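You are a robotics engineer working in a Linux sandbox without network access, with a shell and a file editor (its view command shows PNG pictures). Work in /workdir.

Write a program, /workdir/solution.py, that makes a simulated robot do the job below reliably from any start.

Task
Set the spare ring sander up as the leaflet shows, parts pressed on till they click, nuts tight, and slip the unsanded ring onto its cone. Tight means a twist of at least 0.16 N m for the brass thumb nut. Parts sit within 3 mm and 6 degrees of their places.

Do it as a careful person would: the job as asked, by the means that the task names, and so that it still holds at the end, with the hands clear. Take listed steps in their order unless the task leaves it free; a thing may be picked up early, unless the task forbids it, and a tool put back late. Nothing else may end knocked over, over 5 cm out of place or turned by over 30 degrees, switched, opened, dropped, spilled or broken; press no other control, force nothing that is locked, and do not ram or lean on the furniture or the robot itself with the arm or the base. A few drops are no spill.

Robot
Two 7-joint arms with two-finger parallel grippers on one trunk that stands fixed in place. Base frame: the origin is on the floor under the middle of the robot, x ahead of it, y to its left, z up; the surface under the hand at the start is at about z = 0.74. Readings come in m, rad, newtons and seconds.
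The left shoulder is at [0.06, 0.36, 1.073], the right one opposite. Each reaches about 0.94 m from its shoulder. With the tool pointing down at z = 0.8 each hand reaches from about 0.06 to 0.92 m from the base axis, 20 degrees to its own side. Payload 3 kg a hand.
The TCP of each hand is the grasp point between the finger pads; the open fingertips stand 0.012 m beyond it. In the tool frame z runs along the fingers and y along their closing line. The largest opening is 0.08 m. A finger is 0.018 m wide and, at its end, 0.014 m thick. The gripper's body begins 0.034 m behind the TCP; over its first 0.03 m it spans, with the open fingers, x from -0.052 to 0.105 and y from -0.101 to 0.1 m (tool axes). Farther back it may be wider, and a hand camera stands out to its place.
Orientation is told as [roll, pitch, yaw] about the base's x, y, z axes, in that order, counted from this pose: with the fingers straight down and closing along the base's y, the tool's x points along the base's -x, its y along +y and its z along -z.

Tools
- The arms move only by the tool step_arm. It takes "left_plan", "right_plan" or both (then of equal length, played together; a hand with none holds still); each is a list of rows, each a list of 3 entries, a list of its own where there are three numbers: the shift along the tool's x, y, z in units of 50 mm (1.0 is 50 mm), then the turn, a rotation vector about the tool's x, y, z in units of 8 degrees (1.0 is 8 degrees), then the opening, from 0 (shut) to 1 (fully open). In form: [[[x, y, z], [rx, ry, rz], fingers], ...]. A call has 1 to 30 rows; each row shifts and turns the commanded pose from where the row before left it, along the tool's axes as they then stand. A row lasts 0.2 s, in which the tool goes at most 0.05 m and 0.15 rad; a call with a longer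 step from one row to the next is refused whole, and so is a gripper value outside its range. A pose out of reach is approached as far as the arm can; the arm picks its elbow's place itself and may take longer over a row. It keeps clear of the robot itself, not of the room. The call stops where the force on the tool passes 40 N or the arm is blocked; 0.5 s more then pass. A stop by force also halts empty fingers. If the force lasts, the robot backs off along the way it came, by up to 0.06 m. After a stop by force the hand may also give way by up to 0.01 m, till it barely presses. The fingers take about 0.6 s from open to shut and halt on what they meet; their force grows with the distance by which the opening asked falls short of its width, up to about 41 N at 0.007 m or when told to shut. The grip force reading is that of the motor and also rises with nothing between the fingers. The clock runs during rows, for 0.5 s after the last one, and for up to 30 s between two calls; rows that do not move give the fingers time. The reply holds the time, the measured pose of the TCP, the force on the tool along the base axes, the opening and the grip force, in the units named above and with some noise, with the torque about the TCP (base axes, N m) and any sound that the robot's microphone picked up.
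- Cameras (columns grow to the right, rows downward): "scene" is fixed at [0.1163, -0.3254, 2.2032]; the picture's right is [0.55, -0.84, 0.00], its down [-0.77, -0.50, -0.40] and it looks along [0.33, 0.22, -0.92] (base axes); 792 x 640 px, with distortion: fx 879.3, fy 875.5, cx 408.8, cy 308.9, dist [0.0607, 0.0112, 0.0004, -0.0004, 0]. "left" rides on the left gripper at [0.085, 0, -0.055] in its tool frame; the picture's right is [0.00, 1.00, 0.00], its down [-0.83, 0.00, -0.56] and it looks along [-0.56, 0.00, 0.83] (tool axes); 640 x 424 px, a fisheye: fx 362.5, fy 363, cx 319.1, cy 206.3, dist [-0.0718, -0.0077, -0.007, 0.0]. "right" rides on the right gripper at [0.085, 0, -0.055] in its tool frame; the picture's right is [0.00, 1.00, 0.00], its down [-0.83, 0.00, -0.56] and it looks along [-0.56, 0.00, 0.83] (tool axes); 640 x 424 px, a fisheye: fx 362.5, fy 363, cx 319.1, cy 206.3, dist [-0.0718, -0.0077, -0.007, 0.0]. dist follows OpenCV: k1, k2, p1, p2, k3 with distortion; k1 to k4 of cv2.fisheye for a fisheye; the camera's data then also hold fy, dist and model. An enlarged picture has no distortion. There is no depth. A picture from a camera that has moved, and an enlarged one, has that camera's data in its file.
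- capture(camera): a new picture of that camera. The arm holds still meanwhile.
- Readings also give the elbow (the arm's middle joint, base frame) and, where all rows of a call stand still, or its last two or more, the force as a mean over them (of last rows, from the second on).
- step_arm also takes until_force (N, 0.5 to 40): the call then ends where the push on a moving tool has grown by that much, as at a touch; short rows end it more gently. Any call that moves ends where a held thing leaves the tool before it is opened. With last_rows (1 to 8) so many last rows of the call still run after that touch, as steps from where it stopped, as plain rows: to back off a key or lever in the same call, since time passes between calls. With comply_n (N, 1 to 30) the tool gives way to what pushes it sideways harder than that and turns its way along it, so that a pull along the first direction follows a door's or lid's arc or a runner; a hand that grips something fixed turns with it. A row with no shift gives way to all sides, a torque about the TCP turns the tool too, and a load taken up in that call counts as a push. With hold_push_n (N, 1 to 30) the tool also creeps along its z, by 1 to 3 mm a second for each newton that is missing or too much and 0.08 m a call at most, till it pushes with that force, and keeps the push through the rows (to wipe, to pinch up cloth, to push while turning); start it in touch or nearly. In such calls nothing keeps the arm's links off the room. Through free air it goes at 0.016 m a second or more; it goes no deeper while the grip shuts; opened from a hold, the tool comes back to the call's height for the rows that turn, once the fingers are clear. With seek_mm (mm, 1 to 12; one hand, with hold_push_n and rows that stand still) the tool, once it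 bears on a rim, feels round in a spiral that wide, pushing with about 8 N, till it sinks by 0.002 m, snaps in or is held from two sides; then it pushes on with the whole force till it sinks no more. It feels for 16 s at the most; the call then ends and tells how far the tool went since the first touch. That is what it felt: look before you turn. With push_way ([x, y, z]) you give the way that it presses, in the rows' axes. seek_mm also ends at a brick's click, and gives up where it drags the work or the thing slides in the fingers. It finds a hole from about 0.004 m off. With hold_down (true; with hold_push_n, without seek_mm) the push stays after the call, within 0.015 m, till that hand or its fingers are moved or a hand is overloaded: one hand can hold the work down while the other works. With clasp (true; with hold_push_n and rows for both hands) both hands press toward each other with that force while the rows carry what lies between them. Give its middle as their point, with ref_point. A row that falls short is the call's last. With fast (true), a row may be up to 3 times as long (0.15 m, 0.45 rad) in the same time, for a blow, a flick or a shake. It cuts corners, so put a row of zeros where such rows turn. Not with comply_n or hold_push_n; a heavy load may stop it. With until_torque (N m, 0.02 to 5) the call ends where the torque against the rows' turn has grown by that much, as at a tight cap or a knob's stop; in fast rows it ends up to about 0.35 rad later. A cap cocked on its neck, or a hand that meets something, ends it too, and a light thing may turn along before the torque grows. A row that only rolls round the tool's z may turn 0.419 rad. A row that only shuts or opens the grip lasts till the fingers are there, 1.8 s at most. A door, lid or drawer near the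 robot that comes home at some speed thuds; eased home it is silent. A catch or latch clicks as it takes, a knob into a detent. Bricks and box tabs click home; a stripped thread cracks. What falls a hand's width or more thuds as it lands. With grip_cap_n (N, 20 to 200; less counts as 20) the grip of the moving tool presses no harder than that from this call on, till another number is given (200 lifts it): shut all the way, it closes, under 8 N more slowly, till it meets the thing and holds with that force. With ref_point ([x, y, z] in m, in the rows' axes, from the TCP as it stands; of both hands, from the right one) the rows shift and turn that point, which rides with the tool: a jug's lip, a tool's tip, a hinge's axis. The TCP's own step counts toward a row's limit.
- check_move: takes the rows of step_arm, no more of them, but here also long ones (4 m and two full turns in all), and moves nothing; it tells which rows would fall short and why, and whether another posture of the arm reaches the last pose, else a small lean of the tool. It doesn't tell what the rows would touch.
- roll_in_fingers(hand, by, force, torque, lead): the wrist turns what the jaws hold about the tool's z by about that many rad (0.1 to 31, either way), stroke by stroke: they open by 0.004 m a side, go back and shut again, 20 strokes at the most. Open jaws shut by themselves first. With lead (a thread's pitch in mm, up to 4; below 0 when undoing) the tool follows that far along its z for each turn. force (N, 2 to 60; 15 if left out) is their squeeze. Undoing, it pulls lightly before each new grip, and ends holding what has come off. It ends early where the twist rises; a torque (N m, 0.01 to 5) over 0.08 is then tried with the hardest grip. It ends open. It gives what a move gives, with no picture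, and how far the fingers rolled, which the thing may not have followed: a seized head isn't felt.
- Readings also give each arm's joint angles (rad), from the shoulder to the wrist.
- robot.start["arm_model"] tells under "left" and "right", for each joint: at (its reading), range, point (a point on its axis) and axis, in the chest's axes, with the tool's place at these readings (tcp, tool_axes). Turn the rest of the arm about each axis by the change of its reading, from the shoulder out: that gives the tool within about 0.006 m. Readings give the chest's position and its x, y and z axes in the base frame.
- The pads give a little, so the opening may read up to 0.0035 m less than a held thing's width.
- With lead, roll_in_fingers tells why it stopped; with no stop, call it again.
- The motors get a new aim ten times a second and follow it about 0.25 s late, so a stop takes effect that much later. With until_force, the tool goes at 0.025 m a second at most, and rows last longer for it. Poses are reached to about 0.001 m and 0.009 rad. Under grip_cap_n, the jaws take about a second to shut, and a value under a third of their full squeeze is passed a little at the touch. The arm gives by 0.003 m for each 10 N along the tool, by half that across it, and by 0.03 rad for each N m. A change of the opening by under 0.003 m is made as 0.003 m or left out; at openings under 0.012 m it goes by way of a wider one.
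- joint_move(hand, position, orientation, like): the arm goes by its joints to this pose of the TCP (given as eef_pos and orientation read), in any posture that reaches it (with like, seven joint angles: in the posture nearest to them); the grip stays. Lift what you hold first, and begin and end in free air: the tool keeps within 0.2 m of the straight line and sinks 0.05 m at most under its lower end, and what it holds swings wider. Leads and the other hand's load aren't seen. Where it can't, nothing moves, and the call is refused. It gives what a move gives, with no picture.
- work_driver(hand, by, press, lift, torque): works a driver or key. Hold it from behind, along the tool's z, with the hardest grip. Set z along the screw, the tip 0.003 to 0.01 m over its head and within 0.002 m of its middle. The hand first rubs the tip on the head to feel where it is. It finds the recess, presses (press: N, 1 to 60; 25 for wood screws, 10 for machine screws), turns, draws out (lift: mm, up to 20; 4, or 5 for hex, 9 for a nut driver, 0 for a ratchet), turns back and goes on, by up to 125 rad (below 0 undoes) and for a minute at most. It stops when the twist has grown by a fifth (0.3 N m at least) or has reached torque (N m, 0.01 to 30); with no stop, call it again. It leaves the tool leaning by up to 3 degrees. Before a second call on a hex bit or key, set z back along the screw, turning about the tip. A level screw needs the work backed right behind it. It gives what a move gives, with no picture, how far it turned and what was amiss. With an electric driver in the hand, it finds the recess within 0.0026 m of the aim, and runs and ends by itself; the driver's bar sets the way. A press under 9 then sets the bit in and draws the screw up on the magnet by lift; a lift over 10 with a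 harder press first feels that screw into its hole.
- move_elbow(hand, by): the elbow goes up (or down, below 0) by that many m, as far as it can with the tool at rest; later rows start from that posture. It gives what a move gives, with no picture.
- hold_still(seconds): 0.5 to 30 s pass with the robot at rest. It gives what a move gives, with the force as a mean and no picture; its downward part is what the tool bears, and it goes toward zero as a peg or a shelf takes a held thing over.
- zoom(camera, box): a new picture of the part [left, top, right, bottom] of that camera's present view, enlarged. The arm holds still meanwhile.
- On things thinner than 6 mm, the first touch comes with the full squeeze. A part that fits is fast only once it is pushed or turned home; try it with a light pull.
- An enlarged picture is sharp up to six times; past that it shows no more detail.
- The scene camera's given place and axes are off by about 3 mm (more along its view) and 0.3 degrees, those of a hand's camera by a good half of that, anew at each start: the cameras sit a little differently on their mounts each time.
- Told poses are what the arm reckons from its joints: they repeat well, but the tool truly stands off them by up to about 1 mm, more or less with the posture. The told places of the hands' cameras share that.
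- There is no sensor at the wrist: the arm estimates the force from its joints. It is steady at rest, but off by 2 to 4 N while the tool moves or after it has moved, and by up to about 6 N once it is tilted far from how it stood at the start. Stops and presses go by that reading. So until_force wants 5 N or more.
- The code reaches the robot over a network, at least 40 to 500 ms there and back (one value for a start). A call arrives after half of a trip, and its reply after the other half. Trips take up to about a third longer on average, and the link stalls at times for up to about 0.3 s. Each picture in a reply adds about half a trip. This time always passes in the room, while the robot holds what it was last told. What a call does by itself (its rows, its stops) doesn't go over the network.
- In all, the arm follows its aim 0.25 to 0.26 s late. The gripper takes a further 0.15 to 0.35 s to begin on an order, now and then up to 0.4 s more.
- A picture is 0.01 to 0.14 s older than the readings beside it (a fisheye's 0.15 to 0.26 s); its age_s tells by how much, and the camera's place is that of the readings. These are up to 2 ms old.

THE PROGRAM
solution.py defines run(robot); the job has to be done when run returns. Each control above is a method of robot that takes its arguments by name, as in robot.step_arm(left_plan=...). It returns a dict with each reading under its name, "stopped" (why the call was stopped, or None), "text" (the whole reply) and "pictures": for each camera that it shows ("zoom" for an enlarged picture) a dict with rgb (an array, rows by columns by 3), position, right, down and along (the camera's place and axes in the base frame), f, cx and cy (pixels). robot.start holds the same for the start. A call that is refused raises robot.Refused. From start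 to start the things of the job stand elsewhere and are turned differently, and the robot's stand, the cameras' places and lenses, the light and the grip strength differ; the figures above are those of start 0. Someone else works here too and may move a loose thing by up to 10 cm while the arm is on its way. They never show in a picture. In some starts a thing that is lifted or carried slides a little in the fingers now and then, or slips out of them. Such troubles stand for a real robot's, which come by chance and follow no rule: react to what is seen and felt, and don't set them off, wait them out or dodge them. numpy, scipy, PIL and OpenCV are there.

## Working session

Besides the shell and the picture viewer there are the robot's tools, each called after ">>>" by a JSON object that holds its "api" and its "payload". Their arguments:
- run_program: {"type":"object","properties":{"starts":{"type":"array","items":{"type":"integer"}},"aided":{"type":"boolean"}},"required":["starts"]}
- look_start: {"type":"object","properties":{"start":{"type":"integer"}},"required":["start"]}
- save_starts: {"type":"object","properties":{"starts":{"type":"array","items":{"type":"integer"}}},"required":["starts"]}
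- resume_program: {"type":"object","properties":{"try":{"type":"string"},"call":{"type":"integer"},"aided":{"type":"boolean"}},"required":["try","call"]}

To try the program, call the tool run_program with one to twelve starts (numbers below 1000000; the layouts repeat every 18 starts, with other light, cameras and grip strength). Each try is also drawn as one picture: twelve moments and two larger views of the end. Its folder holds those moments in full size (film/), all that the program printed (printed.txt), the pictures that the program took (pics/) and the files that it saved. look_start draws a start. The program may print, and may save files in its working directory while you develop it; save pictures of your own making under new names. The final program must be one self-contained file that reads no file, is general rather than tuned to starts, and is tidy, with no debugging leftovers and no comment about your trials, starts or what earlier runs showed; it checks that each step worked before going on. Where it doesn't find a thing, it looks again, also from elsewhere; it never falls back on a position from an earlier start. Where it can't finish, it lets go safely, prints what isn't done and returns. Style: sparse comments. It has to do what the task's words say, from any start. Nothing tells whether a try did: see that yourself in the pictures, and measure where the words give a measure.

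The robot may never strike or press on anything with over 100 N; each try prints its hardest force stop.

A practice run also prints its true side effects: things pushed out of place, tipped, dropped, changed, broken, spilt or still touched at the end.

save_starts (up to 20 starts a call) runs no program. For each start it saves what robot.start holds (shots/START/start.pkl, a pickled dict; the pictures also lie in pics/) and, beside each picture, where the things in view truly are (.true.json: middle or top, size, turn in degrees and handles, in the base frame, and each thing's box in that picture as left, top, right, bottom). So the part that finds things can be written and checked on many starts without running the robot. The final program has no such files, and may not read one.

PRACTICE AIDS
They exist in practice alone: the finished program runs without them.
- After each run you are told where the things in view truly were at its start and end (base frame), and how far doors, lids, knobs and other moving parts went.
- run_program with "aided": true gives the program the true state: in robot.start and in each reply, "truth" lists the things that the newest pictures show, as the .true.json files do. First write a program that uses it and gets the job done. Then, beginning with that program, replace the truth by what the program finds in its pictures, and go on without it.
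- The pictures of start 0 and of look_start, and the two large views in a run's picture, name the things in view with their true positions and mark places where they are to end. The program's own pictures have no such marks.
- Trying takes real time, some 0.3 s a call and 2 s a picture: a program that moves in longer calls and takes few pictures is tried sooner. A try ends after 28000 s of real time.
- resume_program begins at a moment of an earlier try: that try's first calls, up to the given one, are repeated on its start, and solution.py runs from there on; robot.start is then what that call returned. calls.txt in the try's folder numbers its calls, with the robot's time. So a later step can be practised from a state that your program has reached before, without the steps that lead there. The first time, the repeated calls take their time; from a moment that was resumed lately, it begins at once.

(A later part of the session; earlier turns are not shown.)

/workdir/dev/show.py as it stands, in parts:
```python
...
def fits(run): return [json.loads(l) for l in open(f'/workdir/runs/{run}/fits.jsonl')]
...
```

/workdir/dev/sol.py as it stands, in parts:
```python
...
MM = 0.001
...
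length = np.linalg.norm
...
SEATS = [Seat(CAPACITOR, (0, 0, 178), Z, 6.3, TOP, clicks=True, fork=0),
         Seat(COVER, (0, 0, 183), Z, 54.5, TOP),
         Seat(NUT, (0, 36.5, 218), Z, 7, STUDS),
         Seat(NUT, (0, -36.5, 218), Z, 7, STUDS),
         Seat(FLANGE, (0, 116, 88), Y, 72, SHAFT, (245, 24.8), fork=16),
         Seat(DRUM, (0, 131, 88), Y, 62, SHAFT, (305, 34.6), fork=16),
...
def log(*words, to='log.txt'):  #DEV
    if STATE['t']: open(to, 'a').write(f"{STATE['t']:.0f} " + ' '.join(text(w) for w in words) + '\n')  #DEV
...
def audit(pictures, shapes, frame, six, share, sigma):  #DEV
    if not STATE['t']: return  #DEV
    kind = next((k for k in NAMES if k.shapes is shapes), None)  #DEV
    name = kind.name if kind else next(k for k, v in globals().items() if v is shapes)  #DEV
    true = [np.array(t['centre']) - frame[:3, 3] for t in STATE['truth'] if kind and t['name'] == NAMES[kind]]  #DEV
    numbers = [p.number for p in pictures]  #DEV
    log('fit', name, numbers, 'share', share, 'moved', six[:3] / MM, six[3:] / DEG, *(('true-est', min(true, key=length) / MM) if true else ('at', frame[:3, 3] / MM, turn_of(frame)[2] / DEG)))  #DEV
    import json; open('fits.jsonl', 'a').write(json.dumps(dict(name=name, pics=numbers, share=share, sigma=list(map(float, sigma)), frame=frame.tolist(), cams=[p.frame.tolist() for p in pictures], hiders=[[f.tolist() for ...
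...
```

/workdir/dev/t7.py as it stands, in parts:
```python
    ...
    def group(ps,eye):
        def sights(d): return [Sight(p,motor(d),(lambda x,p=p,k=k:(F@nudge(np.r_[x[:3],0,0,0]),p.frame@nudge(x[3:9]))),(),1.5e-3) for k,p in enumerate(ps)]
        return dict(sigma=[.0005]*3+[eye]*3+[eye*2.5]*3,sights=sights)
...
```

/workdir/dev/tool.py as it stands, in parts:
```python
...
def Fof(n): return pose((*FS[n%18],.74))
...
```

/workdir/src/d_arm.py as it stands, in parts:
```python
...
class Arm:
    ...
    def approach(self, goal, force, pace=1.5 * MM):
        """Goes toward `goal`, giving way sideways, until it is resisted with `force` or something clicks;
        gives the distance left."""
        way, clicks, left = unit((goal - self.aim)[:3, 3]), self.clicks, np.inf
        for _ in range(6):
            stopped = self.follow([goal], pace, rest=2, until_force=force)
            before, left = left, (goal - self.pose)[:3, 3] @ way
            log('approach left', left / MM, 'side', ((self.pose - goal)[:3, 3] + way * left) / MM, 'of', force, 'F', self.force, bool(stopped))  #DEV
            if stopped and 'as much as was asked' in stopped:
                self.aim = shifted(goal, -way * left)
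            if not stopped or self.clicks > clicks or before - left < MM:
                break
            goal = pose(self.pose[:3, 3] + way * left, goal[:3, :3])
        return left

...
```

```bash
cd /workdir && cat > dev/sec.py <<'E'
"""sec.py RUNPREFIX 'part name' starts... : the log while that part was mounted"""
import sys,re,glob
pre,name,*ns=sys.argv[1:]
for n in ns:
    print('-----',n); on=False; last=None
    for l in open(f'/workdir/runs/{pre}_start{n}/log.txt'):
        m=re.match(r'\d+ == (?:carry|mount) (.*?)( left| right|$)',l)
        if m: on=m.group(1)==name
        if on:
            l=l.rstrip().replace('approach left','ap').replace(' share','').replace('true-est','T').replace(' moved',' m').replace('0.00','0').replace('fit '+name,'fit')
            l=re.sub(r'(\d\.\d)\d(?=[\] ])',lambda m:m.group(1),l) if not l.split()[1]=='fit' else re.sub(r'(?<=\[| )(-?\d+\.\d)\d(?=\]| -?[\d.]+[\] ])',r'\1',l)
            print(l[:150])
E
sed -i 's/(?<=\\\[| )/(?<=[\\[ ])/' dev/sec.py; python3 dev/sec.py 013 capacitor 0 5 6 3 12
```

```text
----- 0
81 == carry capacitor left -112/45 > -150/-35 False 2.17
93 fit [46] 0.95 m [0.1 0.3 -0.2] [0 0 -0.1] T [-1.2 -0.2 0.5]
97 ap 0.1 side [0.0 -0.1 0] of 10 F [0 -2.3 1.4] False
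99 gripped 39.2 for 40.0
104 fit [52] 0.92 m [0.3 0.1 -0.3] [-0.0 -3.3 -0.0] T [0.5 0.6 0.3]
109 ap 0 side [0.8 0.3 0.0] of 6 F [1.5 -1.0 -1.3] False
112 == carry capacitor left 120/20 > -90/20 True 0.69
122 fit TOP [58 60] 0.72 m [-0.1 1.0 -0.0] [0 0 -0.0] at [737.4 50.1 740.9] 0.43
132 fit [63] 0.91 m [2.8 1.3 -1.9] [0 0 -0.6] T [0.0 0.7 0.9]
136 ap 0.3 side [-0.3 0.2 -0] of 10 F [0.7 0.7 0.6] False
138 gripped 25.9 for 26.0
149 fit [70] 0.96 m [-0.8 0.7 -0.1] [0.2 0.2 -0.1] T [-0.9 0.0 1.0]
155 ap 2.8 side [-0.1 -0.2 -0] of 8 F [-3.0 -0.8 4.1] False
172 felt 1.1 [-2.4 -0.2 1.1]
172 fit [74] 0.52 m [1.6 0.2 2.6] [1.0 0.5 0.0] T [-0.1 -2.3 2.9]
172 in -0.9 clicks 0
174 ap 3.0 side [-0.1 0 0] of 18 F [11.6 -0.9 9.5] False
178 off [-3.8 -0.3 -5.3] 1.50
178 fit [78] 0.72 m [1.0 -0.3 2.0] [-0.2 0.3 -0.2] T [-0.1 -2.1 0.9]
178 proud 1.0 fast False
178 == press left 0/0
190 ap 12.2 side [1.7 -0.5 -0] of 20 F [-1.3 1.2 18.2] False
197 HEARD [heard: snap]
197 ap 12.8 side [0.4 -0.3 -0] of 30 F [-6.2 2.7 21.3] False
200 fit [85] 0.73 m [-0.0 -1.9 -0.4] [0.5 0.0 0.5] T [0.9 -0.2 -1.5]
200 proud 0.5 fast True
----- 5
146 == carry capacitor left -154/-0 > -0/-0 False 0.50
174 fit [76] 0.95 m [0.6 -0.0 -1.1] [0 0 0.0] T [-0.5 0.2 0.6]
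177 ap 0.2 side [0.3 0.1 -0] of 10 F [-1.5 0.3 0.5] False
179 gripped 32.0 for 32.0
188 fit [83] 0.95 m [-1.2 -0.1 0.1] [0.2 0.0 -0] T [-0.9 0.5 0.3]
193 ap 0.4 side [0.4 0.0 0] of 6 F [-0.8 2.2 1.3] False
196 == carry capacitor left -90/50 > 180/-30 False 2.65
203 fit [89] 0.88 m [0.6 0.1 -1.5] [0 0 0.2] T [-0.9 -0.4 -0.1]
206 ap 0 side [0.1 0.2 0] of 10 F [0.6 1.0 -0.4] False
208 gripped 40.0 for 40.0
214 fit [95] 0.85 m [-0.3 0.3 0.4] [-0.4 -3.7 -0.5] T [0.8 0.5 0.0]
218 ap 0.0 side [0.4 0.1 0] of 6 F [-0.7 0.2 0.3] False
221 == carry capacitor left 90/5 > -90/5 True 0.02
228 fit TOP [101 103] 0.63 m [-1.4 0.2 -0.4] [0 0 0.0] at [737.6 0.5 741.2] 0.05
237 fit [106] 0.53 m [6.5 0.2 -0.4] [0 0 -0.7] T [-0.8 -0.6 -1.2]
237 == carry capacitor left 90/5 > -90/5 True 0.02
239 fit [108] 0.94 m [0.3 -0.7 -1.9] [0 0 -0.5] T [-1.1 0.1 0.6]
243 ap 0.1 side [0.2 -0.2 0] of 10 F [-0.4 -0.5 0.8] False
244 gripped 25.9 for 26.0
254 fit [115] 0.96 m [-1.1 0.6 -0.6] [0.0 1.0 0.4] T [-0.8 -0.0 0.5]
259 ap 3.0 side [-0.5 -0.3 0] of 8 F [-0.5 2.9 6.7] False
265 STOPPED stopped in row 3 (left hand): it sank and bears again, or is held from two sides; the commanded pose is now the measured one
265 felt 2.7 [-0.9 -0.3 2.7]
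265 fit [119] 0.74 m [1.3 0.6 0.3] [1.1 -0.8 -0.2] T [-0.4 -0.4 0.2]
265 in 2.4 clicks 0
268 ap 6.3 side [0 0 0] of 18 F [-1.2 3.2 9.8] False
272 fit [123] 0.98 m [0.9 -1.3 -0.3] [-0.2 -0.8 -0.0] T [-0.4 0.8 0.7]
272 proud 1.5 fast False
272 == press left 0/0
283 ap 12.0 side [-0.2 -0.5 -0] of 20 F [-2.9 1.4 18.3] False
290 HEARD [heard: snap]
290 ap 12.3 side [-0.2 -0.4 -0] of 30 F [-5.0 3.3 18.4] False
292 fit [130] 0.97 m [0.3 -0.0 -3.7] [1.3 0.6 0.0] T [-0.7 -0.0 0.5]
292 proud -2.2 fast True
292 TROUBLE capacitor cover no grip will do
----- 6
99 == carry capacitor left -3/10 > -60/10 False 0.21
129 fit [46] 0.87 m [-1.0 1.0 -0.0] [0 0 -0.0] T [0.1 0.7 1.5]
133 ap 0.3 side [0.3 -0.6 -0] of 10 F [1.2 -1.7 -1.4] False
135 gripped 31.8 for 32.0
141 fit [52] 0.95 m [0.3 -0.2 -0.4] [0.1 0.2 0.1] T [-0.0 -0 1.3]
147 ap 0.8 side [0.6 -0.4 0.0] of 6 F [0.5 -1.2 0.7] False
150 == carry capacitor left -150/50 > -150/-30 False 2.72
166 fit [58] 0.95 m [1.2 0.0 -0.3] [0 0 -0.2] T [-1.1 0.3 0.8]
170 ap 0.2 side [-0.1 -0.2 -0] of 10 F [1.3 1.6 0.5] False
172 gripped 40.0 for 40.0
178 fit [64] 0.94 m [-0.2 0.3 0.0] [-0.0 -0.3 -0.0] T [-0.1 0.7 0.7]
183 ap 0.7 side [0.1 -0.1 -0] of 6 F [0.9 -0.8 0.1] True
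185 ap 0.6 side [0 -0 -0] of 6 F [0.1 -0.2 3.3] False
188 == carry capacitor left -60/30 > 90/30 True 1.29
210 fit TOP [72 74] 0.54 m [0.0 -0.0 1.2] [0 0 -0.1] at [787.3 48.9 740.8] -0.16
221 fit [77] 0.62 m [5.7 0.6 -0.3] [0 0 -0.1] T [-1.2 1.5 0.8]
221 == carry capacitor left -60/30 > 90/30 True 1.29
231 fit [79] 0.81 m [-1.2 2.1 -0.2] [0 0 -0.2] T [0.0 -0.6 1.0]
236 ap 0.1 side [0.4 -0.4 -0.0] of 10 F [0.1 -0.9 0.8] False
238 gripped 26.0 for 26.0
248 fit [86] 0.95 m [1.5 -0.2 0.4] [0.1 0.3 0.2] T [-0.8 1.9 0.1]
254 ap 3.8 side [-0.3 1.0 -0] of 8 F [-2.6 2.7 2.1] True
256 ap 3.5 side [0 0.1 -0] of 8 F [-1.7 0.9 5.3] False
262 STOPPED stopped in row 3 (left hand): it sank and bears again, or is held from two sides; the commanded pose is now the measured one
262 felt 3.5 [-0.4 1.3 3.5]
262 fit [91] 0.96 m [1.0 -0.2 0.4] [-0.1 0.0 0.1] T [-0.2 0.9 0.4]
265 fit [93] 0.95 m [0.8 -0.2 0.8] [-0.0 0.0 0.2] T [-0.6 1.0 1.0]
269 ap 4.8 side [-0.1 1.0 0] of 8 F [-0.7 2.5 -0.7] True
272 ap 3.3 side [0.0 0.2 0] of 8 F [-1.3 2.7 4.4] False
277 STOPPED stopped in row 3 (left hand): it sank and bears again, or is held from two sides; the commanded pose is now the measured one
277 felt 3.6 [-0.6 1.4 3.6]
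277 fit [98] 0.90 m [0.6 -0.2 0.7] [0.2 0.1 -1.0] T [-0.1 0.7 0.7]
277 in 3.2 clicks 0
281 ap 7.2 side [0 0 0] of 18 F [-3.4 2.2 11.4] False
285 fit [102] 0.96 m [0.7 -1.3 0.2] [0.0 -0.1 -1.2] T [-0.2 0.9 0.5]
285 proud 4.9 fast False
285 == press left -0/0
297 ap 11.3 side [0.3 -0.1 -0] of 20 F [-4.2 2.9 16.5] False
305 ap 14.2 side [0.2 -0.3 0] of 30 F [-4.5 3.2 20.5] False
314 HEARD [heard: snap]
314 ap 13.9 side [-0.1 -0.2 0] of 38 F [-4.8 3.1 20.5] False
316 fit [111] 0.75 m [0.7 0.3 -3.7] [0.6 0.1 0.1] T [-1.0 0.7 -0.7]
316 proud 1.2 fast True
----- 3
74 == carry capacitor left -86/-30 > 60/50 False 2.09
93 fit [45] 0.92 m [0.6 -0.4 0.0] [0 0 -0.1] T [0.4 0.3 0.3]
96 ap 0.2 side [-0 0.0 0] of 10 F [1.0 -0.5 1.4] False
98 gripped 39.3 for 40.0
105 fit [51] 0.96 m [-1.2 0.0 1.1] [-0.1 2.1 -0.0] T [0.7 0.6 1.7]
109 ap -0.3 side [0.0 -0.2 -0] of 6 F [0.3 -0.3 2.5] False
112 == carry capacitor left 150/-30 > -90/-30 True 2.03
126 fit TOP [57 59] 0.66 m [0.4 0.0 -1.1] [0 0 0.0] at [787.1 -49.4 739.8] -0.01
132 fit [61] 0.93 m [1.1 4.3 -1.5] [0 0 -1.4] T [0.8 -0.8 0.5]
136 ap 0.3 side [0.3 -0.4 -0] of 10 F [0.7 -1.1 3.8] False
137 gripped 26.0 for 26.0
146 fit [68] 0.97 m [-0.0 0.0 -0.0] [0.1 1.3 0.1] T [0.0 0.6 1.0]
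151 ap 3.8 side [-0.2 -0.9 0] of 8 F [-2.6 0 7.1] False
165 STOPPED stopped in row 3 (left hand): it sank and bears again, or is held from two sides; the commanded pose is now the measured one
165 felt 4.2 [-1.3 -0.1 4.2]
165 fit [72] 0.94 m [-0.1 0.1 -0.2] [0.4 -1.7 0.6] T [-0.1 0.8 0.3]
167 fit [74] 0.97 m [0.4 0.1 -0.4] [-0.0 1.1 -0.3] T [0.1 0.0 1.2]
171 ap 3.7 side [-0.2 -0.8 -0] of 8 F [-1.4 -2.2 1.3] True
173 ap 3.6 side [-0.1 -0.1 -0] of 8 F [-1.4 -0.4 2.2] True
190 felt 4.0 [-0.9 -0.3 4.0]
190 fit [79] 0.88 m [0.6 0.1 -0.8] [-0.1 -2.0 -0.3] T [0.2 0.1 0.1]
192 fit [81] 0.96 m [0.5 0.0 -0.6] [-0.2 -0.1 -0.3] T [-0 0.1 0.6]
197 ap 5.4 side [-2.8 -1.1 -0.0] of 8 F [-0.3 0 1.5] True
199 ap 5.5 side [-0.9 -0.3 -0] of 8 F [-0.2 -0.2 2.7] True
207 STOPPED stopped in row 3 (left hand): it sank and bears again, or is held from two sides; the commanded pose is now the measured one
207 felt 4.4 [0.0 -0.5 4.4]
207 fit [86] 0.95 m [0.1 0.0 -0.3] [-0.0 -0.3 -0.1] T [-0.1 -0.1 0.4]
209 TROUBLE capacitor it does not go on
214 fit [89] 0.86 m [0.6 -0.3 -0.5] [0.1 -0.0 -0.1] T [0.7 0.2 -0.0]
218 ap 0.1 side [-0.0 -0.1 -0] of 6 F [-0.1 0.5 3.9] False
221 == carry capacitor left -150/-30 > -90/-30 True 0.87
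224 fit [95] 0.95 m [0.6 1.1 -1.4] [0 0 -0.8] T [-0.2 -0.0 0.4]
227 ap 0.2 side [0.1 -0.1 -0] of 10 F [0.4 -0.3 1.6] False
228 gripped 26.0 for 26.0
235 fit [101] 0.97 m [-0.7 0.3 0.3] [0.2 1.1 0.4] T [-0.4 1.0 0.2]
240 ap 3.2 side [-0.0 0.4 0] of 8 F [-1.4 -2.0 6.2] False
244 STOPPED stopped in row 3 (left hand): it sank and bears again, or is held from two sides; the commanded pose is now the measured one
244 felt 3.0 [-0.1 0.9 3.0]
244 fit [105] 0.96 m [-0.4 -0.1 0.4] [-0.6 -0.0 -0.2] T [-0.0 0.2 2.1]
244 in 2.6 clicks 0
248 ap 6.6 side [0 0 0] of 18 F [-2.5 -1.7 9.7] False
251 fit [109] 0.85 m [0.1 0.7 1.9] [-0.4 0.6 0.1] T [-0.3 -0.1 0.4]
251 proud 3.6 fast False
251 == press right -0/0
261 off [-0.6 -0.1 1.6] 0.25
267 ap 9.7 side [0.8 -1.9 0.0] of 20 F [-1.6 -4.3 14.1] False
274 HEARD [heard: snap]
274 ap 10.1 side [0.1 0.3 -0] of 30 F [-4.3 -1.9 13.9] False
276 fit [117] 0.62 m [-0.4 -0.9 -2.4] [1.2 0.1 -0.4] T [0.0 -0.2 -2.1]
276 proud 1.1 fast True
----- 12
74 == carry capacitor left -14/-0 > -0/-0 False 0
90 fit [47] 0.91 m [0.4 -0.3 0.0] [0 0 0.1] T [-0.6 0.3 1.1]
94 ap 0.1 side [-0.1 0.5 -0.0] of 10 F [-0.3 -0.8 2.1] False
95 gripped 32.0 for 32.0
98 fit [53] 0.91 m [0.1 -0.3 -0.8] [-0.2 -0.2 -0.3] T [-0.6 0.3 0.5]
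102 ap 0.5 side [0.5 -0.0 0] of 6 F [0.4 -0.9 2.1] False
105 == carry capacitor left -90/50 > 180/-30 False 2.65
118 fit [59] 0.96 m [0.3 -0.1 -0.0] [0 0 -0.4] T [-1.2 -0.6 0.7]
121 ap -0.0 side [0.0 -0.1 -0] of 10 F [-0.7 -0.5 1.0] False
123 gripped 39.9 for 40.0
128 fit [65] 0.96 m [1.6 0.1 0.4] [-0.3 0.6 -0.4] T [0.1 0.5 0.0]
132 ap 0.5 side [0.3 0.0 -0] of 6 F [-1.0 0.9 2.1] False
135 == carry capacitor left 90/-15 > -90/-15 True 1.48
146 fit TOP [71 73] 0.63 m [0.6 -0.0 0.1] [0 0 -0.0] at [787.9 -1.1 739.5] -0.09
154 fit [75] 0.95 m [3.0 0.3 0.1] [0 0 -1.0] T [-0.6 -0.2 0.4]
157 ap 0.6 side [-0.0 0.2 -0] of 10 F [0 -0.4 1.7] False
158 gripped 26.1 for 26.0
169 fit [82] 0.87 m [-0.5 0.2 0.1] [0.6 -0.4 0.4] T [-0.7 0.9 0.2]
172 ap 6.3 side [-0.9 0.4 0.0] of 8 F [-1.8 2.1 0.6] True
174 ap 4.4 side [-0.1 0.1 0] of 8 F [-0.5 1.8 5.8] False
179 STOPPED stopped in row 3 (left hand): it sank and bears again, or is held from two sides; the commanded pose is now the measured one
179 felt 4.8 [-1.6 0.9 4.8]
179 fit [87] 0.75 m [-0.4 0.1 -1.8] [0.4 -2.8 1.5] T [0.1 0.5 -0.8]
181 fit [89] 0.75 m [-0.3 0.1 1.7] [0.2 3.8 1.0] T [0.1 0.8 -0.2]
185 ap 5.9 side [0.1 0.5 -0] of 8 F [-0.5 -0.1 1.2] True
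187 ap 6.0 side [0.6 -0.5 0] of 8 F [-0.6 0 1.4] True
193 STOPPED stopped in row 3 (left hand): it sank and bears again, or is held from two sides; the commanded pose is now the measured one
193 felt 5.3 [-2.1 0.3 5.3]
193 fit [94] 0.71 m [0.3 0.1 1.3] [-0.1 -0.7 1.5] T [0.4 0.7 1.6]
196 fit [96] 0.66 m [-0.5 0.1 -1.3] [0.3 1.2 0.9] T [0.4 0.7 -0.1]
200 ap 5.7 side [0.2 0.1 -0] of 8 F [-0.5 0.5 1.3] True
202 ap 5.6 side [0 0 -0] of 8 F [-0.6 0.8 0.8] True
207 STOPPED stopped in row 3 (left hand): it sank and bears again, or is held from two sides; the commanded pose is now the measured one
207 felt 7.1 [-2.9 0.8 7.1]
207 fit [101] 0.77 m [-0.0 0.1 -0.0] [0.3 -0.0 1.4] T [1.3 0.2 0.2]
209 TROUBLE capacitor it does not go on
215 fit [104] 0.58 m [0.5 0.0 -0.5] [0.3 1.5 0.4] T [-1.4 -1.8 0.0]
219 ap 1.4 side [0.1 -0.4 -0.0] of 6 F [-0.3 -0.9 3.6] False
222 == carry capacitor left 150/-15 > -90/-15 True 0.21
223 fit [110] 0.89 m [-0.5 -1.9 -0.6] [0 0 7.4] T [0.0 -0.4 1.2]
223 == carry capacitor left 157/-15 > -90/-15 True 0.21
226 fit [112] 0.94 m [0.0 -0.4 -0.0] [0 0 -0] T [0.0 -0.0 1.2]
229 ap -0.5 side [0.3 -0.6 -0] of 10 F [-0.2 0.4 1.2] False
230 gripped 26.1 for 26.0
237 fit [118] 0.88 m [-1.7 0.2 -0.8] [-0.1 -0.1 0.7] T [-0.5 0.3 0.5]
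240 ap 6.2 side [-0.7 0.5 -0] of 8 F [-3.8 1.8 0.4] True
243 ap 4.6 side [-0.2 0.2 -0] of 8 F [-2.9 0.5 5.3] False
246 STOPPED stopped in row 3 (left hand): it sank and bears again, or is held from two sides; the commanded pose is now the measured one
246 felt 5.2 [-1.4 0.9 5.2]
246 fit [123] 0.66 m [-0.5 0.2 -1.6] [0.6 -2.9 1.4] T [-0.0 0.5 -1.2]
248 fit [125] 0.71 m [-0.0 0.1 1.7] [0.0 2.9 1.2] T [0.6 0.6 0.5]
252 ap 5.6 side [0.7 0.2 0] of 8 F [-0.7 0.6 2.0] True
254 ap 5.5 side [0.3 0 0] of 8 F [-0.6 0.2 2.4] True
260 STOPPED stopped in row 3 (left hand): it sank and bears again, or is held from two sides; the commanded pose is now the measured one
260 felt 5.3 [-2.4 0.9 5.3]
260 fit [130] 0.67 m [0.2 0.2 0.1] [0.5 -2.9 1.1] T [0.8 0.2 0.6]
262 fit [132] 0.59 m [-0.6 0.1 -0.5] [-0.0 3.0 1.1] T [0.9 0.3 0.5]
266 ap 6.0 side [1.0 0.0 -0] of 8 F [-0.2 0.5 1.9] True
269 ap 5.9 side [0.1 0 -0] of 8 F [-0.5 1.0 1.9] True
276 STOPPED stopped in row 3 (left hand): it sank and bears again, or is held from two sides; the commanded pose is now the measured one
276 felt 6.1 [-3.0 1.1 6.1]
276 fit [137] 0.64 m [-0.0 0.1 0.2] [0.3 -0.6 1.4] T [1.4 0.0 0.7]
278 TROUBLE capacitor it does not go on
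282 fit [140] 0.61 m [0.5 0.3 -2.5] [0.4 -0.0 2.5] T [0.3 -2.7 -1.5]
286 ap 2.5 side [0.0 -0.4 -0.0] of 6 F [-1.6 0.6 1.7] True
287 ap 2.5 side [0 -0.1 -0] of 6 F [-1.9 0.5 1.8] True
290 == carry capacitor left -150/-15 > -90/-15 True 0.21
292 fit [147] 0.96 m [1.0 -3.5 -0.3] [0 0 9.4] T [-0.4 0.1 1.0]
292 == carry capacitor left -141/-15 > -90/-15 True 0.21
294 fit [149] 0.94 m [0.0 -0.3 0.2] [0 0 -0.1] T [-0.4 0.5 0.7]
297 ap 0.6 side [0.1 -0.1 -0] of 10 F [-1.3 0 0.7] False
299 gripped 26.1 for 26.0
304 fit [155] 0.97 m [-0.0 0.4 -0.9] [0.5 0.4 0.0] T [-0.9 0.3 0.4]
308 ap 4.8 side [-0.5 1.3 0.0] of 8 F [-3.1 3.4 0.9] True
310 ap 4.6 side [-0.2 0.1 0] of 8 F [-2.2 1.3 6.1] False
314 STOPPED stopped in row 3 (left hand): it sank and bears again, or is held from two sides; the commanded pose is now the measured one
314 felt 5.3 [-1.1 1.6 5.3]
314 fit [160] 0.90 m [-0.8 0.2 0.2] [-0.4 -0.4 0.6] T [-0.2 0.4 0.1]
316 fit [162] 0.89 m [-0.3 0.4 -0.2] [0.5 -0.1 0.3] T [-0.5 0.3 -0.0]
319 ap 6.2 side [-1.0 0.7 0] of 8 F [-3.8 1.8 0.6] True
321 ap 4.6 side [0.1 -0.2 -0] of 8 F [-3.2 0.9 5.7] False
325 STOPPED stopped in row 3 (left hand): it sank and bears again, or is held from two sides; the commanded pose is now the measured one
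325 felt 5.2 [-1.4 0.9 5.2]
325 fit [167] 0.71 m [-0.3 0.1 -1.5] [0.4 -2.4 0.6] T [0.0 0.4 -1.0]
327 fit [169] 0.79 m [-0.2 0.1 1.7] [0.6 1.9 0.6] T [0.3 0.6 0.7]
330 ap 6.0 side [-1.4 0.6 -0] of 8 F [-2.9 2.9 1.0] True
333 ap 4.5 side [-0.2 -0.1 0] of 8 F [-2.6 1.9 7.1] False
335 STOPPED stopped in row 3 (left hand): it sank and bears again, or is held from two sides; the commanded pose is now the measured one
335 felt 5.7 [-2.0 0.7 5.7]
335 fit [174] 0.76 m [-0.0 0.1 -0.2] [0.3 -1.2 1.3] T [0.5 0.4 0.5]
337 TROUBLE capacitor it does not go on
342 fit [177] 0.60 m [0.5 0.0 -0.8] [-0.4 1.8 0.7] T [-0.8 -1.1 0.4]
346 ap 0.9 side [-0.1 0.9 -0.0] of 6 F [-0.9 0.3 1.4] False
```

```bash
cd /workdir/dev && rm -f /tmp/m.png && S=600 C=3 python3 show.py 013_start12 82 87 101 71 73 013_start3 72
```

```text
(no output)
```

View /tmp/m.png

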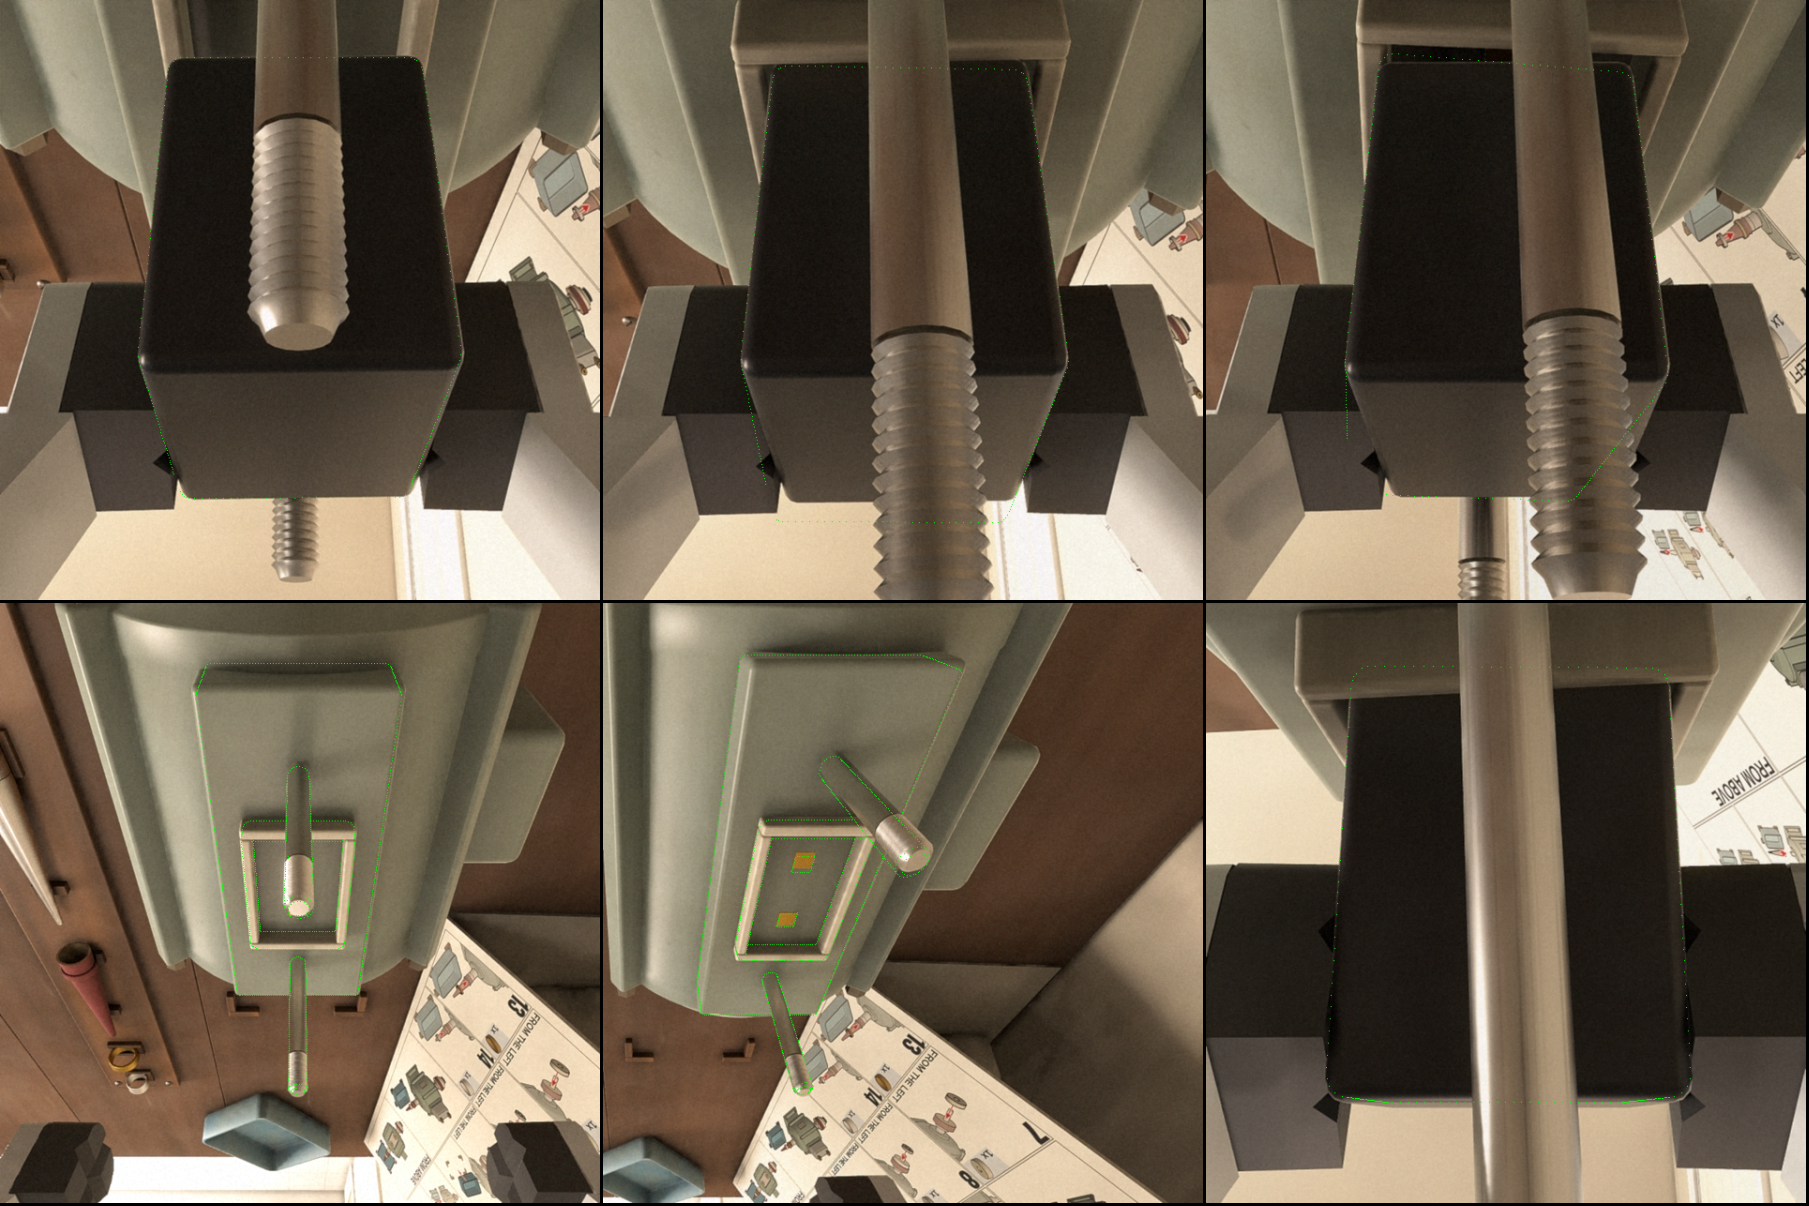

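```bash
cd /workdir/dev && cat > tr.py <<'E'
"""tr.py run name starts: true and estimated place relative to the seat for the fits near it"""
from show import *
pre,name,*ns=sys.argv[1:]
for n in ns:
    run=f'{pre}_start{n}'; out=[]
    seats=[(Fof(int(n))@s.frame)[:3,3] for s in SEATS if s.kind.name==name]
    for f in fits(run):
        if f['name']==name and f['true']:
            t=np.array(f['true']); s=min(seats,key=lambda s:length(s-t))
            if length(t-s)<float(os.environ.get('R',.012)): out.append(f"{f['pics'][0]}{'H' if f['sigma'][1]==.2 else ''}:"+','.join(f'{x:.0f}' for x in (t-s)/MM))
    print(n,' '.join(out))
E
python3 tr.py 013 capacitor 0 3 4 5 6 7 12 13 16; for n in 4 7 13 16; do python3 sec.py 013 capacitor $n | grep -v "fit .* 0\.[89]" | tail -32; done
```

```text
0 74H:-1,0,3 78:-1,0,3 85:0,0,0
3 72H:-1,1,5 79H:0,1,5 86H:0,0,5 105H:0,1,5 109:0,1,5 117:0,0,0
4 76H:0,0,5 83H:0,1,5 87:0,1,5 95:0,0,0
5 119H:0,1,4 123:0,1,4 130:0,0,0
6 91H:0,0,5 98H:0,0,5 102:0,0,5 111:0,0,0
7 75H:0,0,5 82H:0,-1,4 89H:1,3,6 118H:0,-1,5 122:0,-1,5 129:0,0,0 139:0,0,0
12 87H:0,0,5 94H:0,0,5 101H:0,0,7 123H:0,0,5 130H:0,0,5 137H:0,0,6 160H:0,0,5 167H:0,0,5 174H:0,0,6
13 122H:0,1,5 126:0,0,5 136:0,0,3 145:0,0,0
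16 
----- 4
74 == carry capacitor left -132/-25 > -0/55 False 2.49
89 off [-0.5 -0.8 -1.3] 0.17
98 ap -0.0 side [0.3 -0.4 0] of 10 F [-0.4 -1.2 1.6] False
99 gripped 40.0 for 40.0
111 ap 0.4 side [0.2 0.2 -0] of 6 F [1.3 -1.1 1.9] False
114 == carry capacitor left -90/30 > 90/30 True 1.82
126 fit TOP [58 60] 0.60 m [0.9 0.0 -0.8] [0 0 0.1] at [788.3 -49.1 739.7] 0.08
134 fit [62] 0.55 m [6.6 1.4 0.1] [0 0 1.7] T [0.0 -1.8 -0.7]
134 == carry capacitor left -88/30 > 90/30 True 1.82
145 ap 0.5 side [0.6 0.4 -0.0] of 10 F [-0.5 -1.6 1.9] False
146 gripped 26.0 for 26.0
160 ap 5.6 side [0.2 -0.3 -0] of 8 F [1.4 -0.2 1.5] True
161 ap 5.8 side [-0 0.1 0] of 8 F [0.9 0 0.5] True
178 felt 3.3 [-0.7 1.0 3.3]
185 ap 4.5 side [1.9 0.9 -0.0] of 8 F [1.3 -0.6 1.3] True
187 ap 4.5 side [1.1 0.3 -0.0] of 8 F [0.7 -0.3 1.4] True
196 STOPPED stopped in row 3 (left hand): it sank and bears again, or is held from two sides; the commanded pose is now the measured one
196 felt 3.1 [-1.3 1.3 3.1]
196 in 3.0 clicks 0
199 ap 7.0 side [-0.1 0.1 0] of 18 F [-1.8 0.8 12.9] False
203 proud 2.7 fast False
203 == press right -0/0
214 off [-0.6 1.2 -0.9] 0.31
220 ap 12.0 side [0.2 -0.6 0] of 20 F [-3.6 -3.6 15.9] False
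227 HEARD [heard: snap]
227 ap 12.1 side [-0.5 0.0 0] of 30 F [-6.1 -2.4 16.8] False
229 proud -0.7 fast True
179 ap 9.8 side [-0.1 -0 0] of 8 F [-0.4 1.1 0.4] True
188 STOPPED stopped in row 3 (left hand): it sank and bears again, or is held from two sides; the commanded pose is now the measured one
188 felt 9.1 [-1.0 -2.6 9.1]
188 fit [89] 0.57 m [1.6 0.0 -1.2] [-0.1 -0.8 0.3] T [1.5 7.0 -5.5]
189 TROUBLE capacitor it does not go on
197 fit [93] 0.41 m [-1.1 -0.0 -0.0] [-0.8 -0.5 0.7] T [6.1 -2.0 -5.1]
200 ap 5.2 side [0.5 -0.1 -0.0] of 6 F [-1.3 0 -0.3] True
202 ap 5.2 side [0 0 0] of 6 F [-0.8 0.4 1.1] True
204 == carry capacitor left 180/-10 > -90/-10 True 0.09
211 fit TOP [100 102] 0.70 m [0.5 1.8 -0.4] [0 0 0.0] at [737.7 51.0 740.8] 0.24
217 == carry capacitor left -179/-10 > -90/-10 True 0.09
222 ap 0.5 side [0.6 -0.2 -0.0] of 10 F [-0.6 2.0 1.3] False
223 gripped 26.0 for 26.0
233 ap 4.8 side [-0.5 -0.2 0] of 8 F [0.1 -0.1 0.3] True
236 ap 3.2 side [-0.0 -0.1 0] of 8 F [0.7 0.2 -0.1] True
237 ap 3.1 side [-0.1 -0.1 0] of 8 F [-0.8 0.5 5.3] False
244 STOPPED stopped in row 3 (left hand): it sank and bears again, or is held from two sides; the commanded pose is now the measured one
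244 felt 3.1 [-1.3 -1.0 3.1]
244 in 3.0 clicks 0
247 ap 7.0 side [0 0 0] of 18 F [-3.5 2.4 12.2] False
250 proud 3.0 fast False
250 == press left 0/0
261 ap 10.8 side [1.0 2.1 -0] of 20 F [-6.2 6.8 17.8] False
268 HEARD [heard: snap]
268 ap 11.3 side [0.2 0.0 -0] of 30 F [-5.5 4.1 19.0] False
270 proud 2.2 fast True
270 == press left 0/0
277 ap 8.6 side [-0.3 -0.3 0] of 20 F [-4.2 2.1 14.0] False
284 ap 11.7 side [-0.2 0.0 0] of 30 F [-8.7 2.8 18.6] False
292 ap 14.1 side [-0.0 -0.3 -0] of 38 F [-7.7 3.0 21.3] False
296 fit [139] 0.71 m [-0.3 0.1 -0.8] [-0.2 0.1 -0.0] T [-0.0 -0.3 -2.5]
296 proud 1.3 fast True
177 local [[0.8 [706.3 249.4]] [0.8 [706.3 249.4]] [0.7 [706.3 246.4]]]
177 fit [79] 0.58 m [5.4 1.2 0.5] [0 0 0.4] T [-1.7 -3.6 2.5]
177 fit [79] 0.58 m [5.4 1.2 0.5] [0 0 0.4] T [-1.7 -3.6 2.5]
177 == carry capacitor left -150/45 > -150/-35 False 4.30
195 ap -0.0 side [0.7 0.1 0] of 10 F [-1.5 0.4 -0.2] False
196 gripped 39.4 for 40.0
206 ap 1.2 side [0.1 -0.3 -0] of 6 F [-1.4 -1.7 2.3] False
209 == carry capacitor left -150/45 > -150/-35 False 5.28
225 == carry capacitor left -150/-30 > 90/50 False 2.05
235 ap 0.1 side [0.3 0.1 0] of 10 F [-1.3 -0.7 0] False
236 gripped 39.4 for 40.0
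251 ap 0.2 side [-0.2 -0.4 -0.0] of 6 F [-1.6 0.3 -2.0] False
254 == carry capacitor left 180/-0 > -90/-0 True 0
273 ap 0.0 side [0.1 -0.1 -0] of 10 F [-0.5 -0.6 -0.2] False
274 gripped 26.1 for 26.0
287 ap 4.8 side [0.8 0.1 -0] of 8 F [-1.0 -1.2 5.6] False
294 STOPPED stopped in row 3 (left hand): it sank and bears again, or is held from two sides; the commanded pose is now the measured one
294 felt 3.3 [-0.4 -1.9 3.3]
294 in 3.2 clicks 0
297 ap 7.2 side [0 0 0] of 18 F [-3.9 1.1 9.4] False
301 proud 3.4 fast False
301 == press left -0/0
312 ap 12.0 side [0.3 -0.1 -0] of 20 F [-5.9 1.8 17.8] False
319 ap 14.3 side [0.3 -0.0 -0] of 30 F [-5.7 1.8 21.2] False
327 ap 17.1 side [0.3 -0.4 0] of 38 F [-7.2 2.9 25.3] False
332 proud 2.0 fast False
332 == press left -0/0
339 ap 12.1 side [-0.0 -0.3 -0] of 20 F [-4.0 2.2 17.3] False
346 ap 15.5 side [-0.0 -0.2 -0] of 30 F [-4.8 3.2 21.4] False
355 HEARD [heard: snap]
355 ap 15.5 side [-0.0 -0.3 -0] of 38 F [-5.0 3.2 22.1] False
357 proud -1.0 fast True
132 fit [62] 0.69 m [4.6 0.1 0.2] [0 0 0.2] T [-0.4 1.9 0.1]
136 ap -0.1 side [-0 0.0 0] of 10 F [-0.3 -2.1 0.1] False
137 gripped 25.9 for 26.0
140 HEARD [heard: thud]
140 STOPPED stopped in row 5 (left hand): the held thing left the tool; the commanded pose is now the measured one
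140 TROUBLE capacitor it slipped out of the fingers
140 == find capacitor
141 local [[0.1 [595.6 489.0]] [0.1 [595.6 489.0]] [0.1 [595.6 489.0]]]
141 fit [70] 0.43 m [-1.0 4.1 0.1] [0 0 -15.1] T [-284.6 -84.2 -3.6]
141 fit [70] 0.43 m [-1.0 4.1 0.1] [0 0 -15.1] T [-284.6 -84.2 -3.6]
141 fit [70] 0.41 m [0.3 5.0 -0.0] [0 0 -3.6] T [-285.9 -85.0 0.5]
141 fit [70] 0.46 m [1.3 8.1 -0.2] [0 0 -15.0] T [-286.9 -88.1 0.7]
141 fit [70] 0.57 m [2.9 4.5 0.3] [0 0 14.9] T [-288.5 -87.6 3.1]
141 fit [70] 0.44 m [4.3 11.3 0.0] [0 0 5.8] T [-289.9 -94.3 3.3]
141 == carry capacitor left -0/5 > -60/5 False 0.02
154 fit [72] 0.37 m [2.9 1.7 0.0] [0 0 -0.0] T [-291.5 -89.3 3.1]
154 TROUBLE capacitor it is not where it was
154 == find capacitor
158 local [[0.2 [606.5 564.6]] [0.2 [606.5 564.6]] [0.2 [606.5 564.6]]]
158 fit [75] 0.45 m [-10.1 0.1 -0.1] [0 0 2.9] T [-286.5 -155.7 -3.4]
158 fit [75] 0.46 m [-9.6 -2.0 -0.0] [0 0 6.8] T [-286.9 -153.6 -3.5]
158 fit [75] 0.52 m [-2.9 -2.5 0.1] [0 0 14.7] T [-293.6 -153.0 0.2]
158 fit [75] 0.49 m [-2.2 1.6 -0.0] [0 0 3.5] T [-294.3 -157.2 0.5]
158 fit [75] 0.42 m [-4.5 0.1 0.0] [0 0 -1.4] T [-295.0 -158.7 3.4]
158 fit [75] 0.46 m [-6.4 -0.8 -0.0] [0 0 6.5] T [-293.1 -157.7 3.4]
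158 == carry capacitor left -0/0 > -150/0 False 0.07
168 fit [77] 0.53 m [4.4 -3.1 0.3] [0 0 0.0] T [-298.0 -149.9 -0.0]
168 == carry capacitor left -0/-5 > -150/-5 False 0.78
182 fit [79] 0.48 m [-0.7 -0.0 -0.4] [0 0 0.0] T [-297.3 -149.8 0.3]
186 ap 0.0 side [-0.5 0.0 -0.0] of 10 F [-1.3 -0.2 0.5] False
187 gripped 0 for 40.0
190 TROUBLE capacitor the fingers did not close on it
```

```bash
cd /workdir/dev && python3 tr.py 013 "locking collar" 0 2 3 4 5 6 7 12 13 16; python3 sec.py 013 "locking collar" 0 3 5 | cut -c1-120 | awk '/-----/{c=0} c++<30'
```

```text
0 241H:0,2,0 245:0,1,0 255:0,1,0 266:0,1,0 276:0,1,0 286:0,1,0 296:0,1,0 307:0,1,0 318:0,1,0 329:0,1,0 339:0,1,0 350:0,1,0 361:0,1,0
2 212H:0,3,0 216:0,2,0 226:0,2,0 236:0,2,0 246:0,2,0 256:0,2,0 266:0,2,0 276:0,2,0 286:0,2,0 296:0,2,0 306:0,2,0 316:0,2,0 326:0,2,0
3 295H:0,2,0 299:0,2,0 306:0,1,0
4 281H:0,2,0 285:0,3,0 295:0,2,0 302:0,1,0 312:0,1,0 323:0,1,0 333:0,1,0 344:0,1,0 355:0,1,0 366:0,1,0
5 272H:0,2,0 279H:0,3,0 300H:0,2,0 304:0,1,0
6 301H:0,2,0 305:0,3,0 314:0,1,0 324:0,1,0 334:0,1,0 344:0,1,0 354:0,1,0 364:0,1,0 374:0,1,0 384:0,1,0 394:0,1,0 404:0,1,0 414:0,1,0
7 326H:0,2,0 330:0,2,0 340:0,2,0 350:0,2,0 359:0,1,0 369:0,1,0 379:0,1,0 389:0,1,0 399:0,1,0 410:0,1,0 420:0,1,0 430:0,1,0 440:0,1,0
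12 352H:0,2,0 359H:0,2,0 363:0,1,0 374:0,1,0 385:0,1,0 396:0,1,0 407:0,1,0 418:0,1,0 429:0,1,0 440:0,1,0 450:0,1,0 460:0,1,0 470:0,1,0 480:0,1,0
13 307H:0,2,0 311:0,1,0
16 286H:0,2,0 290:0,1,0
----- 0
837 == carry locking collar left -90/0 > -90/0 True 0.79
842 fit [231] 0.86 m [0.4 2.6 -0.9] [0 0 -0.3] T [-0.5 -0.1 -0.0]
846 ap 0.7 side [-0.0 0.7 -0.0] of 10 F [0.7 0.8 0.6] False
847 gripped 24.3 for 25.9
853 fit [237] 0.85 m [-0.6 0.6 1.1] [-0.8 -0.1 -0.1] T [-0.4 -0.0 0.1]
858 ap 0.1 side [-0.2 0 0.5] of 8 F [-0.8 0.1 1.5] False
860 ap 4.8 side [-0.1 -0 0.8] of 10 F [-4.1 6.9 3.2] False
860 fit [241] 0.89 m [-0.0 0.7 0.0] [-1.2 -0.2 -0.1] T [-1.0 -0.1 0.3]
860 in 3.2 clicks 0
864 HEARD [heard: snap]
864 ap 11.2 side [-0.2 -0 0.8] of 18 F [-7.0 17.3 5.6] False
868 fit [245] 0.91 m [0.3 0.4 -0.5] [-0.3 -0.4 -0] T [-0.7 0.3 -0.1]
868 proud 2.1 fast True
868 == press left -90/0
876 ap 10.9 side [0.3 0 0.2] of 20 F [-3.1 19.0 1.9] False
884 ap 14.4 side [0.4 0 0.2] of 30 F [-3.3 25.7 3.0] False
892 ap 17.3 side [0.5 0.0 0.2] of 38 F [-4.8 30.0 4.3] False
896 fit [255] 0.87 m [-0.4 0.1 0.2] [-0.0 -0.1 0] T [-0.8 0.0 0.2]
896 proud 2.3 fast True
896 == press left -90/0
904 ap 10.7 side [0.3 0 0.0] of 20 F [0.5 3.3 0.3] True
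908 ap 10.6 side [0.3 0 -0.2] of 20 F [-2.5 20.3 2.2] False
916 ap 14.0 side [0.7 0.0 0.0] of 30 F [-5.4 24.5 3.2] False
924 ap 16.8 side [0.6 0.0 0.2] of 38 F [-6.2 28.8 3.0] False
928 fit [266] 0.86 m [0.0 -0.0 -0.1] [-0.0 0.0 -0] T [-0.8 0.1 0.2]
928 proud 2.2 fast True
928 == press left -90/0
936 ap 10.7 side [-0 0 0.1] of 20 F [-4.0 19.5 2.5] False
944 ap 14.1 side [0.4 0 -0.1] of 30 F [-5.6 25.8 3.1] False
----- 3
922 == carry locking collar left -90/0 > -90/0 True 0.79
927 fit [285] 0.88 m [0.5 0.3 -0.7] [0 0 0] T [-0.2 -1.1 -0.1]
930 ap 0.3 side [0.1 -0.1 0] of 10 F [0.5 -2.3 1.7] False
932 gripped 24.6 for 25.9
937 fit [291] 0.84 m [0.1 0.0 0.2] [-0.0 0.4 -0.0] T [-0.2 -1.2 0.3]
942 ap -0.3 side [-0.4 0 0.6] of 8 F [-2.0 1.9 3.8] False
944 ap 3.7 side [-0.0 0 0.3] of 10 F [-2.8 8.3 4.3] False
944 fit [295] 0.88 m [0.6 -0.0 -0.4] [0.1 -0.2 -0.0] T [-0.3 -0.7 0.0]
944 in 2.6 clicks 0
947 ap 10.1 side [-0.0 0 0.3] of 18 F [-8.3 19.8 6.2] False
951 fit [299] 0.90 m [0.4 -0.3 0.8] [-0.2 -0.1 -0] T [-0.0 -0.7 0.1]
951 proud 2.7 fast False
951 == press left -90/0
958 ap 9.5 side [0.4 0 -0.1] of 20 F [-2.8 15.1 3.9] False
966 HEARD [heard: snap]
966 ap 12.0 side [0.3 0 -0.2] of 30 F [-6.9 20.9 6.7] False
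968 fit [306] 0.88 m [0.0 -0.1 -1.1] [0.0 -0.0 0] T [0.1 -0.6 0.0]
968 proud 1.6 fast True
----- 5
914 == carry locking collar left -90/0 > -90/0 True 0.79
919 fit [261] 0.81 m [-1.0 0.6 -1.1] [0 0 -0.1] T [-1.0 -0.8 -0.5]
922 ap 0.3 side [0.5 -0.4 -0.0] of 10 F [-1.0 0.1 0.5] False
924 gripped 24.5 for 25.9
929 fit [267] 0.69 m [0.7 0.5 -0.1] [-0.6 -1.2 -0.0] T [-1.1 -1.3 -1.3]
933 ap 4.7 side [-0.2 -0 0.7] of 8 F [-2.6 1.0 3.7] True
935 ap 4.3 side [-0.4 -0 0.4] of 8 F [-3.8 7.1 5.4] False
938 STOPPED stopped in row 3 (left hand): it sank and bears again, or is held from two sides; the commanded pose is now 
938 felt 4.2 [-0.8 4.2 1.0]
938 fit [272] 0.61 m [1.5 0.3 -1.3] [-0.3 -1.8 0.2] T [-0.4 -3.2 -2.3]
941 fit [274] 0.49 m [1.7 0.3 -1.8] [-0.2 -1.1 0.1] T [0.3 -4.8 -4.4]
944 ap 10.5 side [0.3 -0 -0.3] of 8 F [-0.1 2.1 -0.1] True
946 ap 10.5 side [-0.1 -0 -0.1] of 8 F [-0.5 1.7 0.1] True
952 STOPPED stopped in row 3 (left hand): it sank and bears again, or is held from two sides; the commanded pose is now 
952 felt 7.7 [-1.5 7.7 4.4]
952 fit [279] 0.50 m [1.8 0.3 -1.4] [-0.0 -1.8 0.7] T [0.2 -6.1 -5.8]
955 fit [281] 0.37 m [2.8 0.2 -2.4] [0.2 -1.2 0.3] T [0.7 -9.7 -8.3]
955 fit [281] 0.33 m [8.7 0.0 -8.2] [0.0 11.6 -0.0] T [0.9 -14.7 -14.5]
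955 TROUBLE locking collar it is not seen in the fingers
960 fit [283] 0.59 m [-1.4 -0.0 0.5] [0.0 -0.9 -0.4] T [4.0 3.4 -4.5]
964 ap 4.5 side [0.5 -0.2 0.0] of 6 F [-0.6 0.3 1.3] True
966 ap 4.5 side [0.1 -0 0] of 6 F [-0.9 0.4 3.0] True
968 == carry locking collar left 30/-0 > -90/0 True 0.43
971 fit [290] 0.82 m [3.1 2.2 -1.0] [0 0 2.2] T [-0.6 0.6 -0.3]
975 ap 0.1 side [0.7 0.2 0.0] of 10 F [-1.1 -0.5 3.0] False
976 gripped 24.7 for 25.9
983 fit [296] 0.80 m [0.7 0.5 0.3] [-0.0 0.0 0.1] T [-0.6 0.1 0.1]
988 ap -0.0 side [-0.5 0 0.0] of 8 F [-1.7 0 0.2] False
991 ap 4.2 side [-0.4 0 0.0] of 10 F [-5.8 8.3 1.4] False
```

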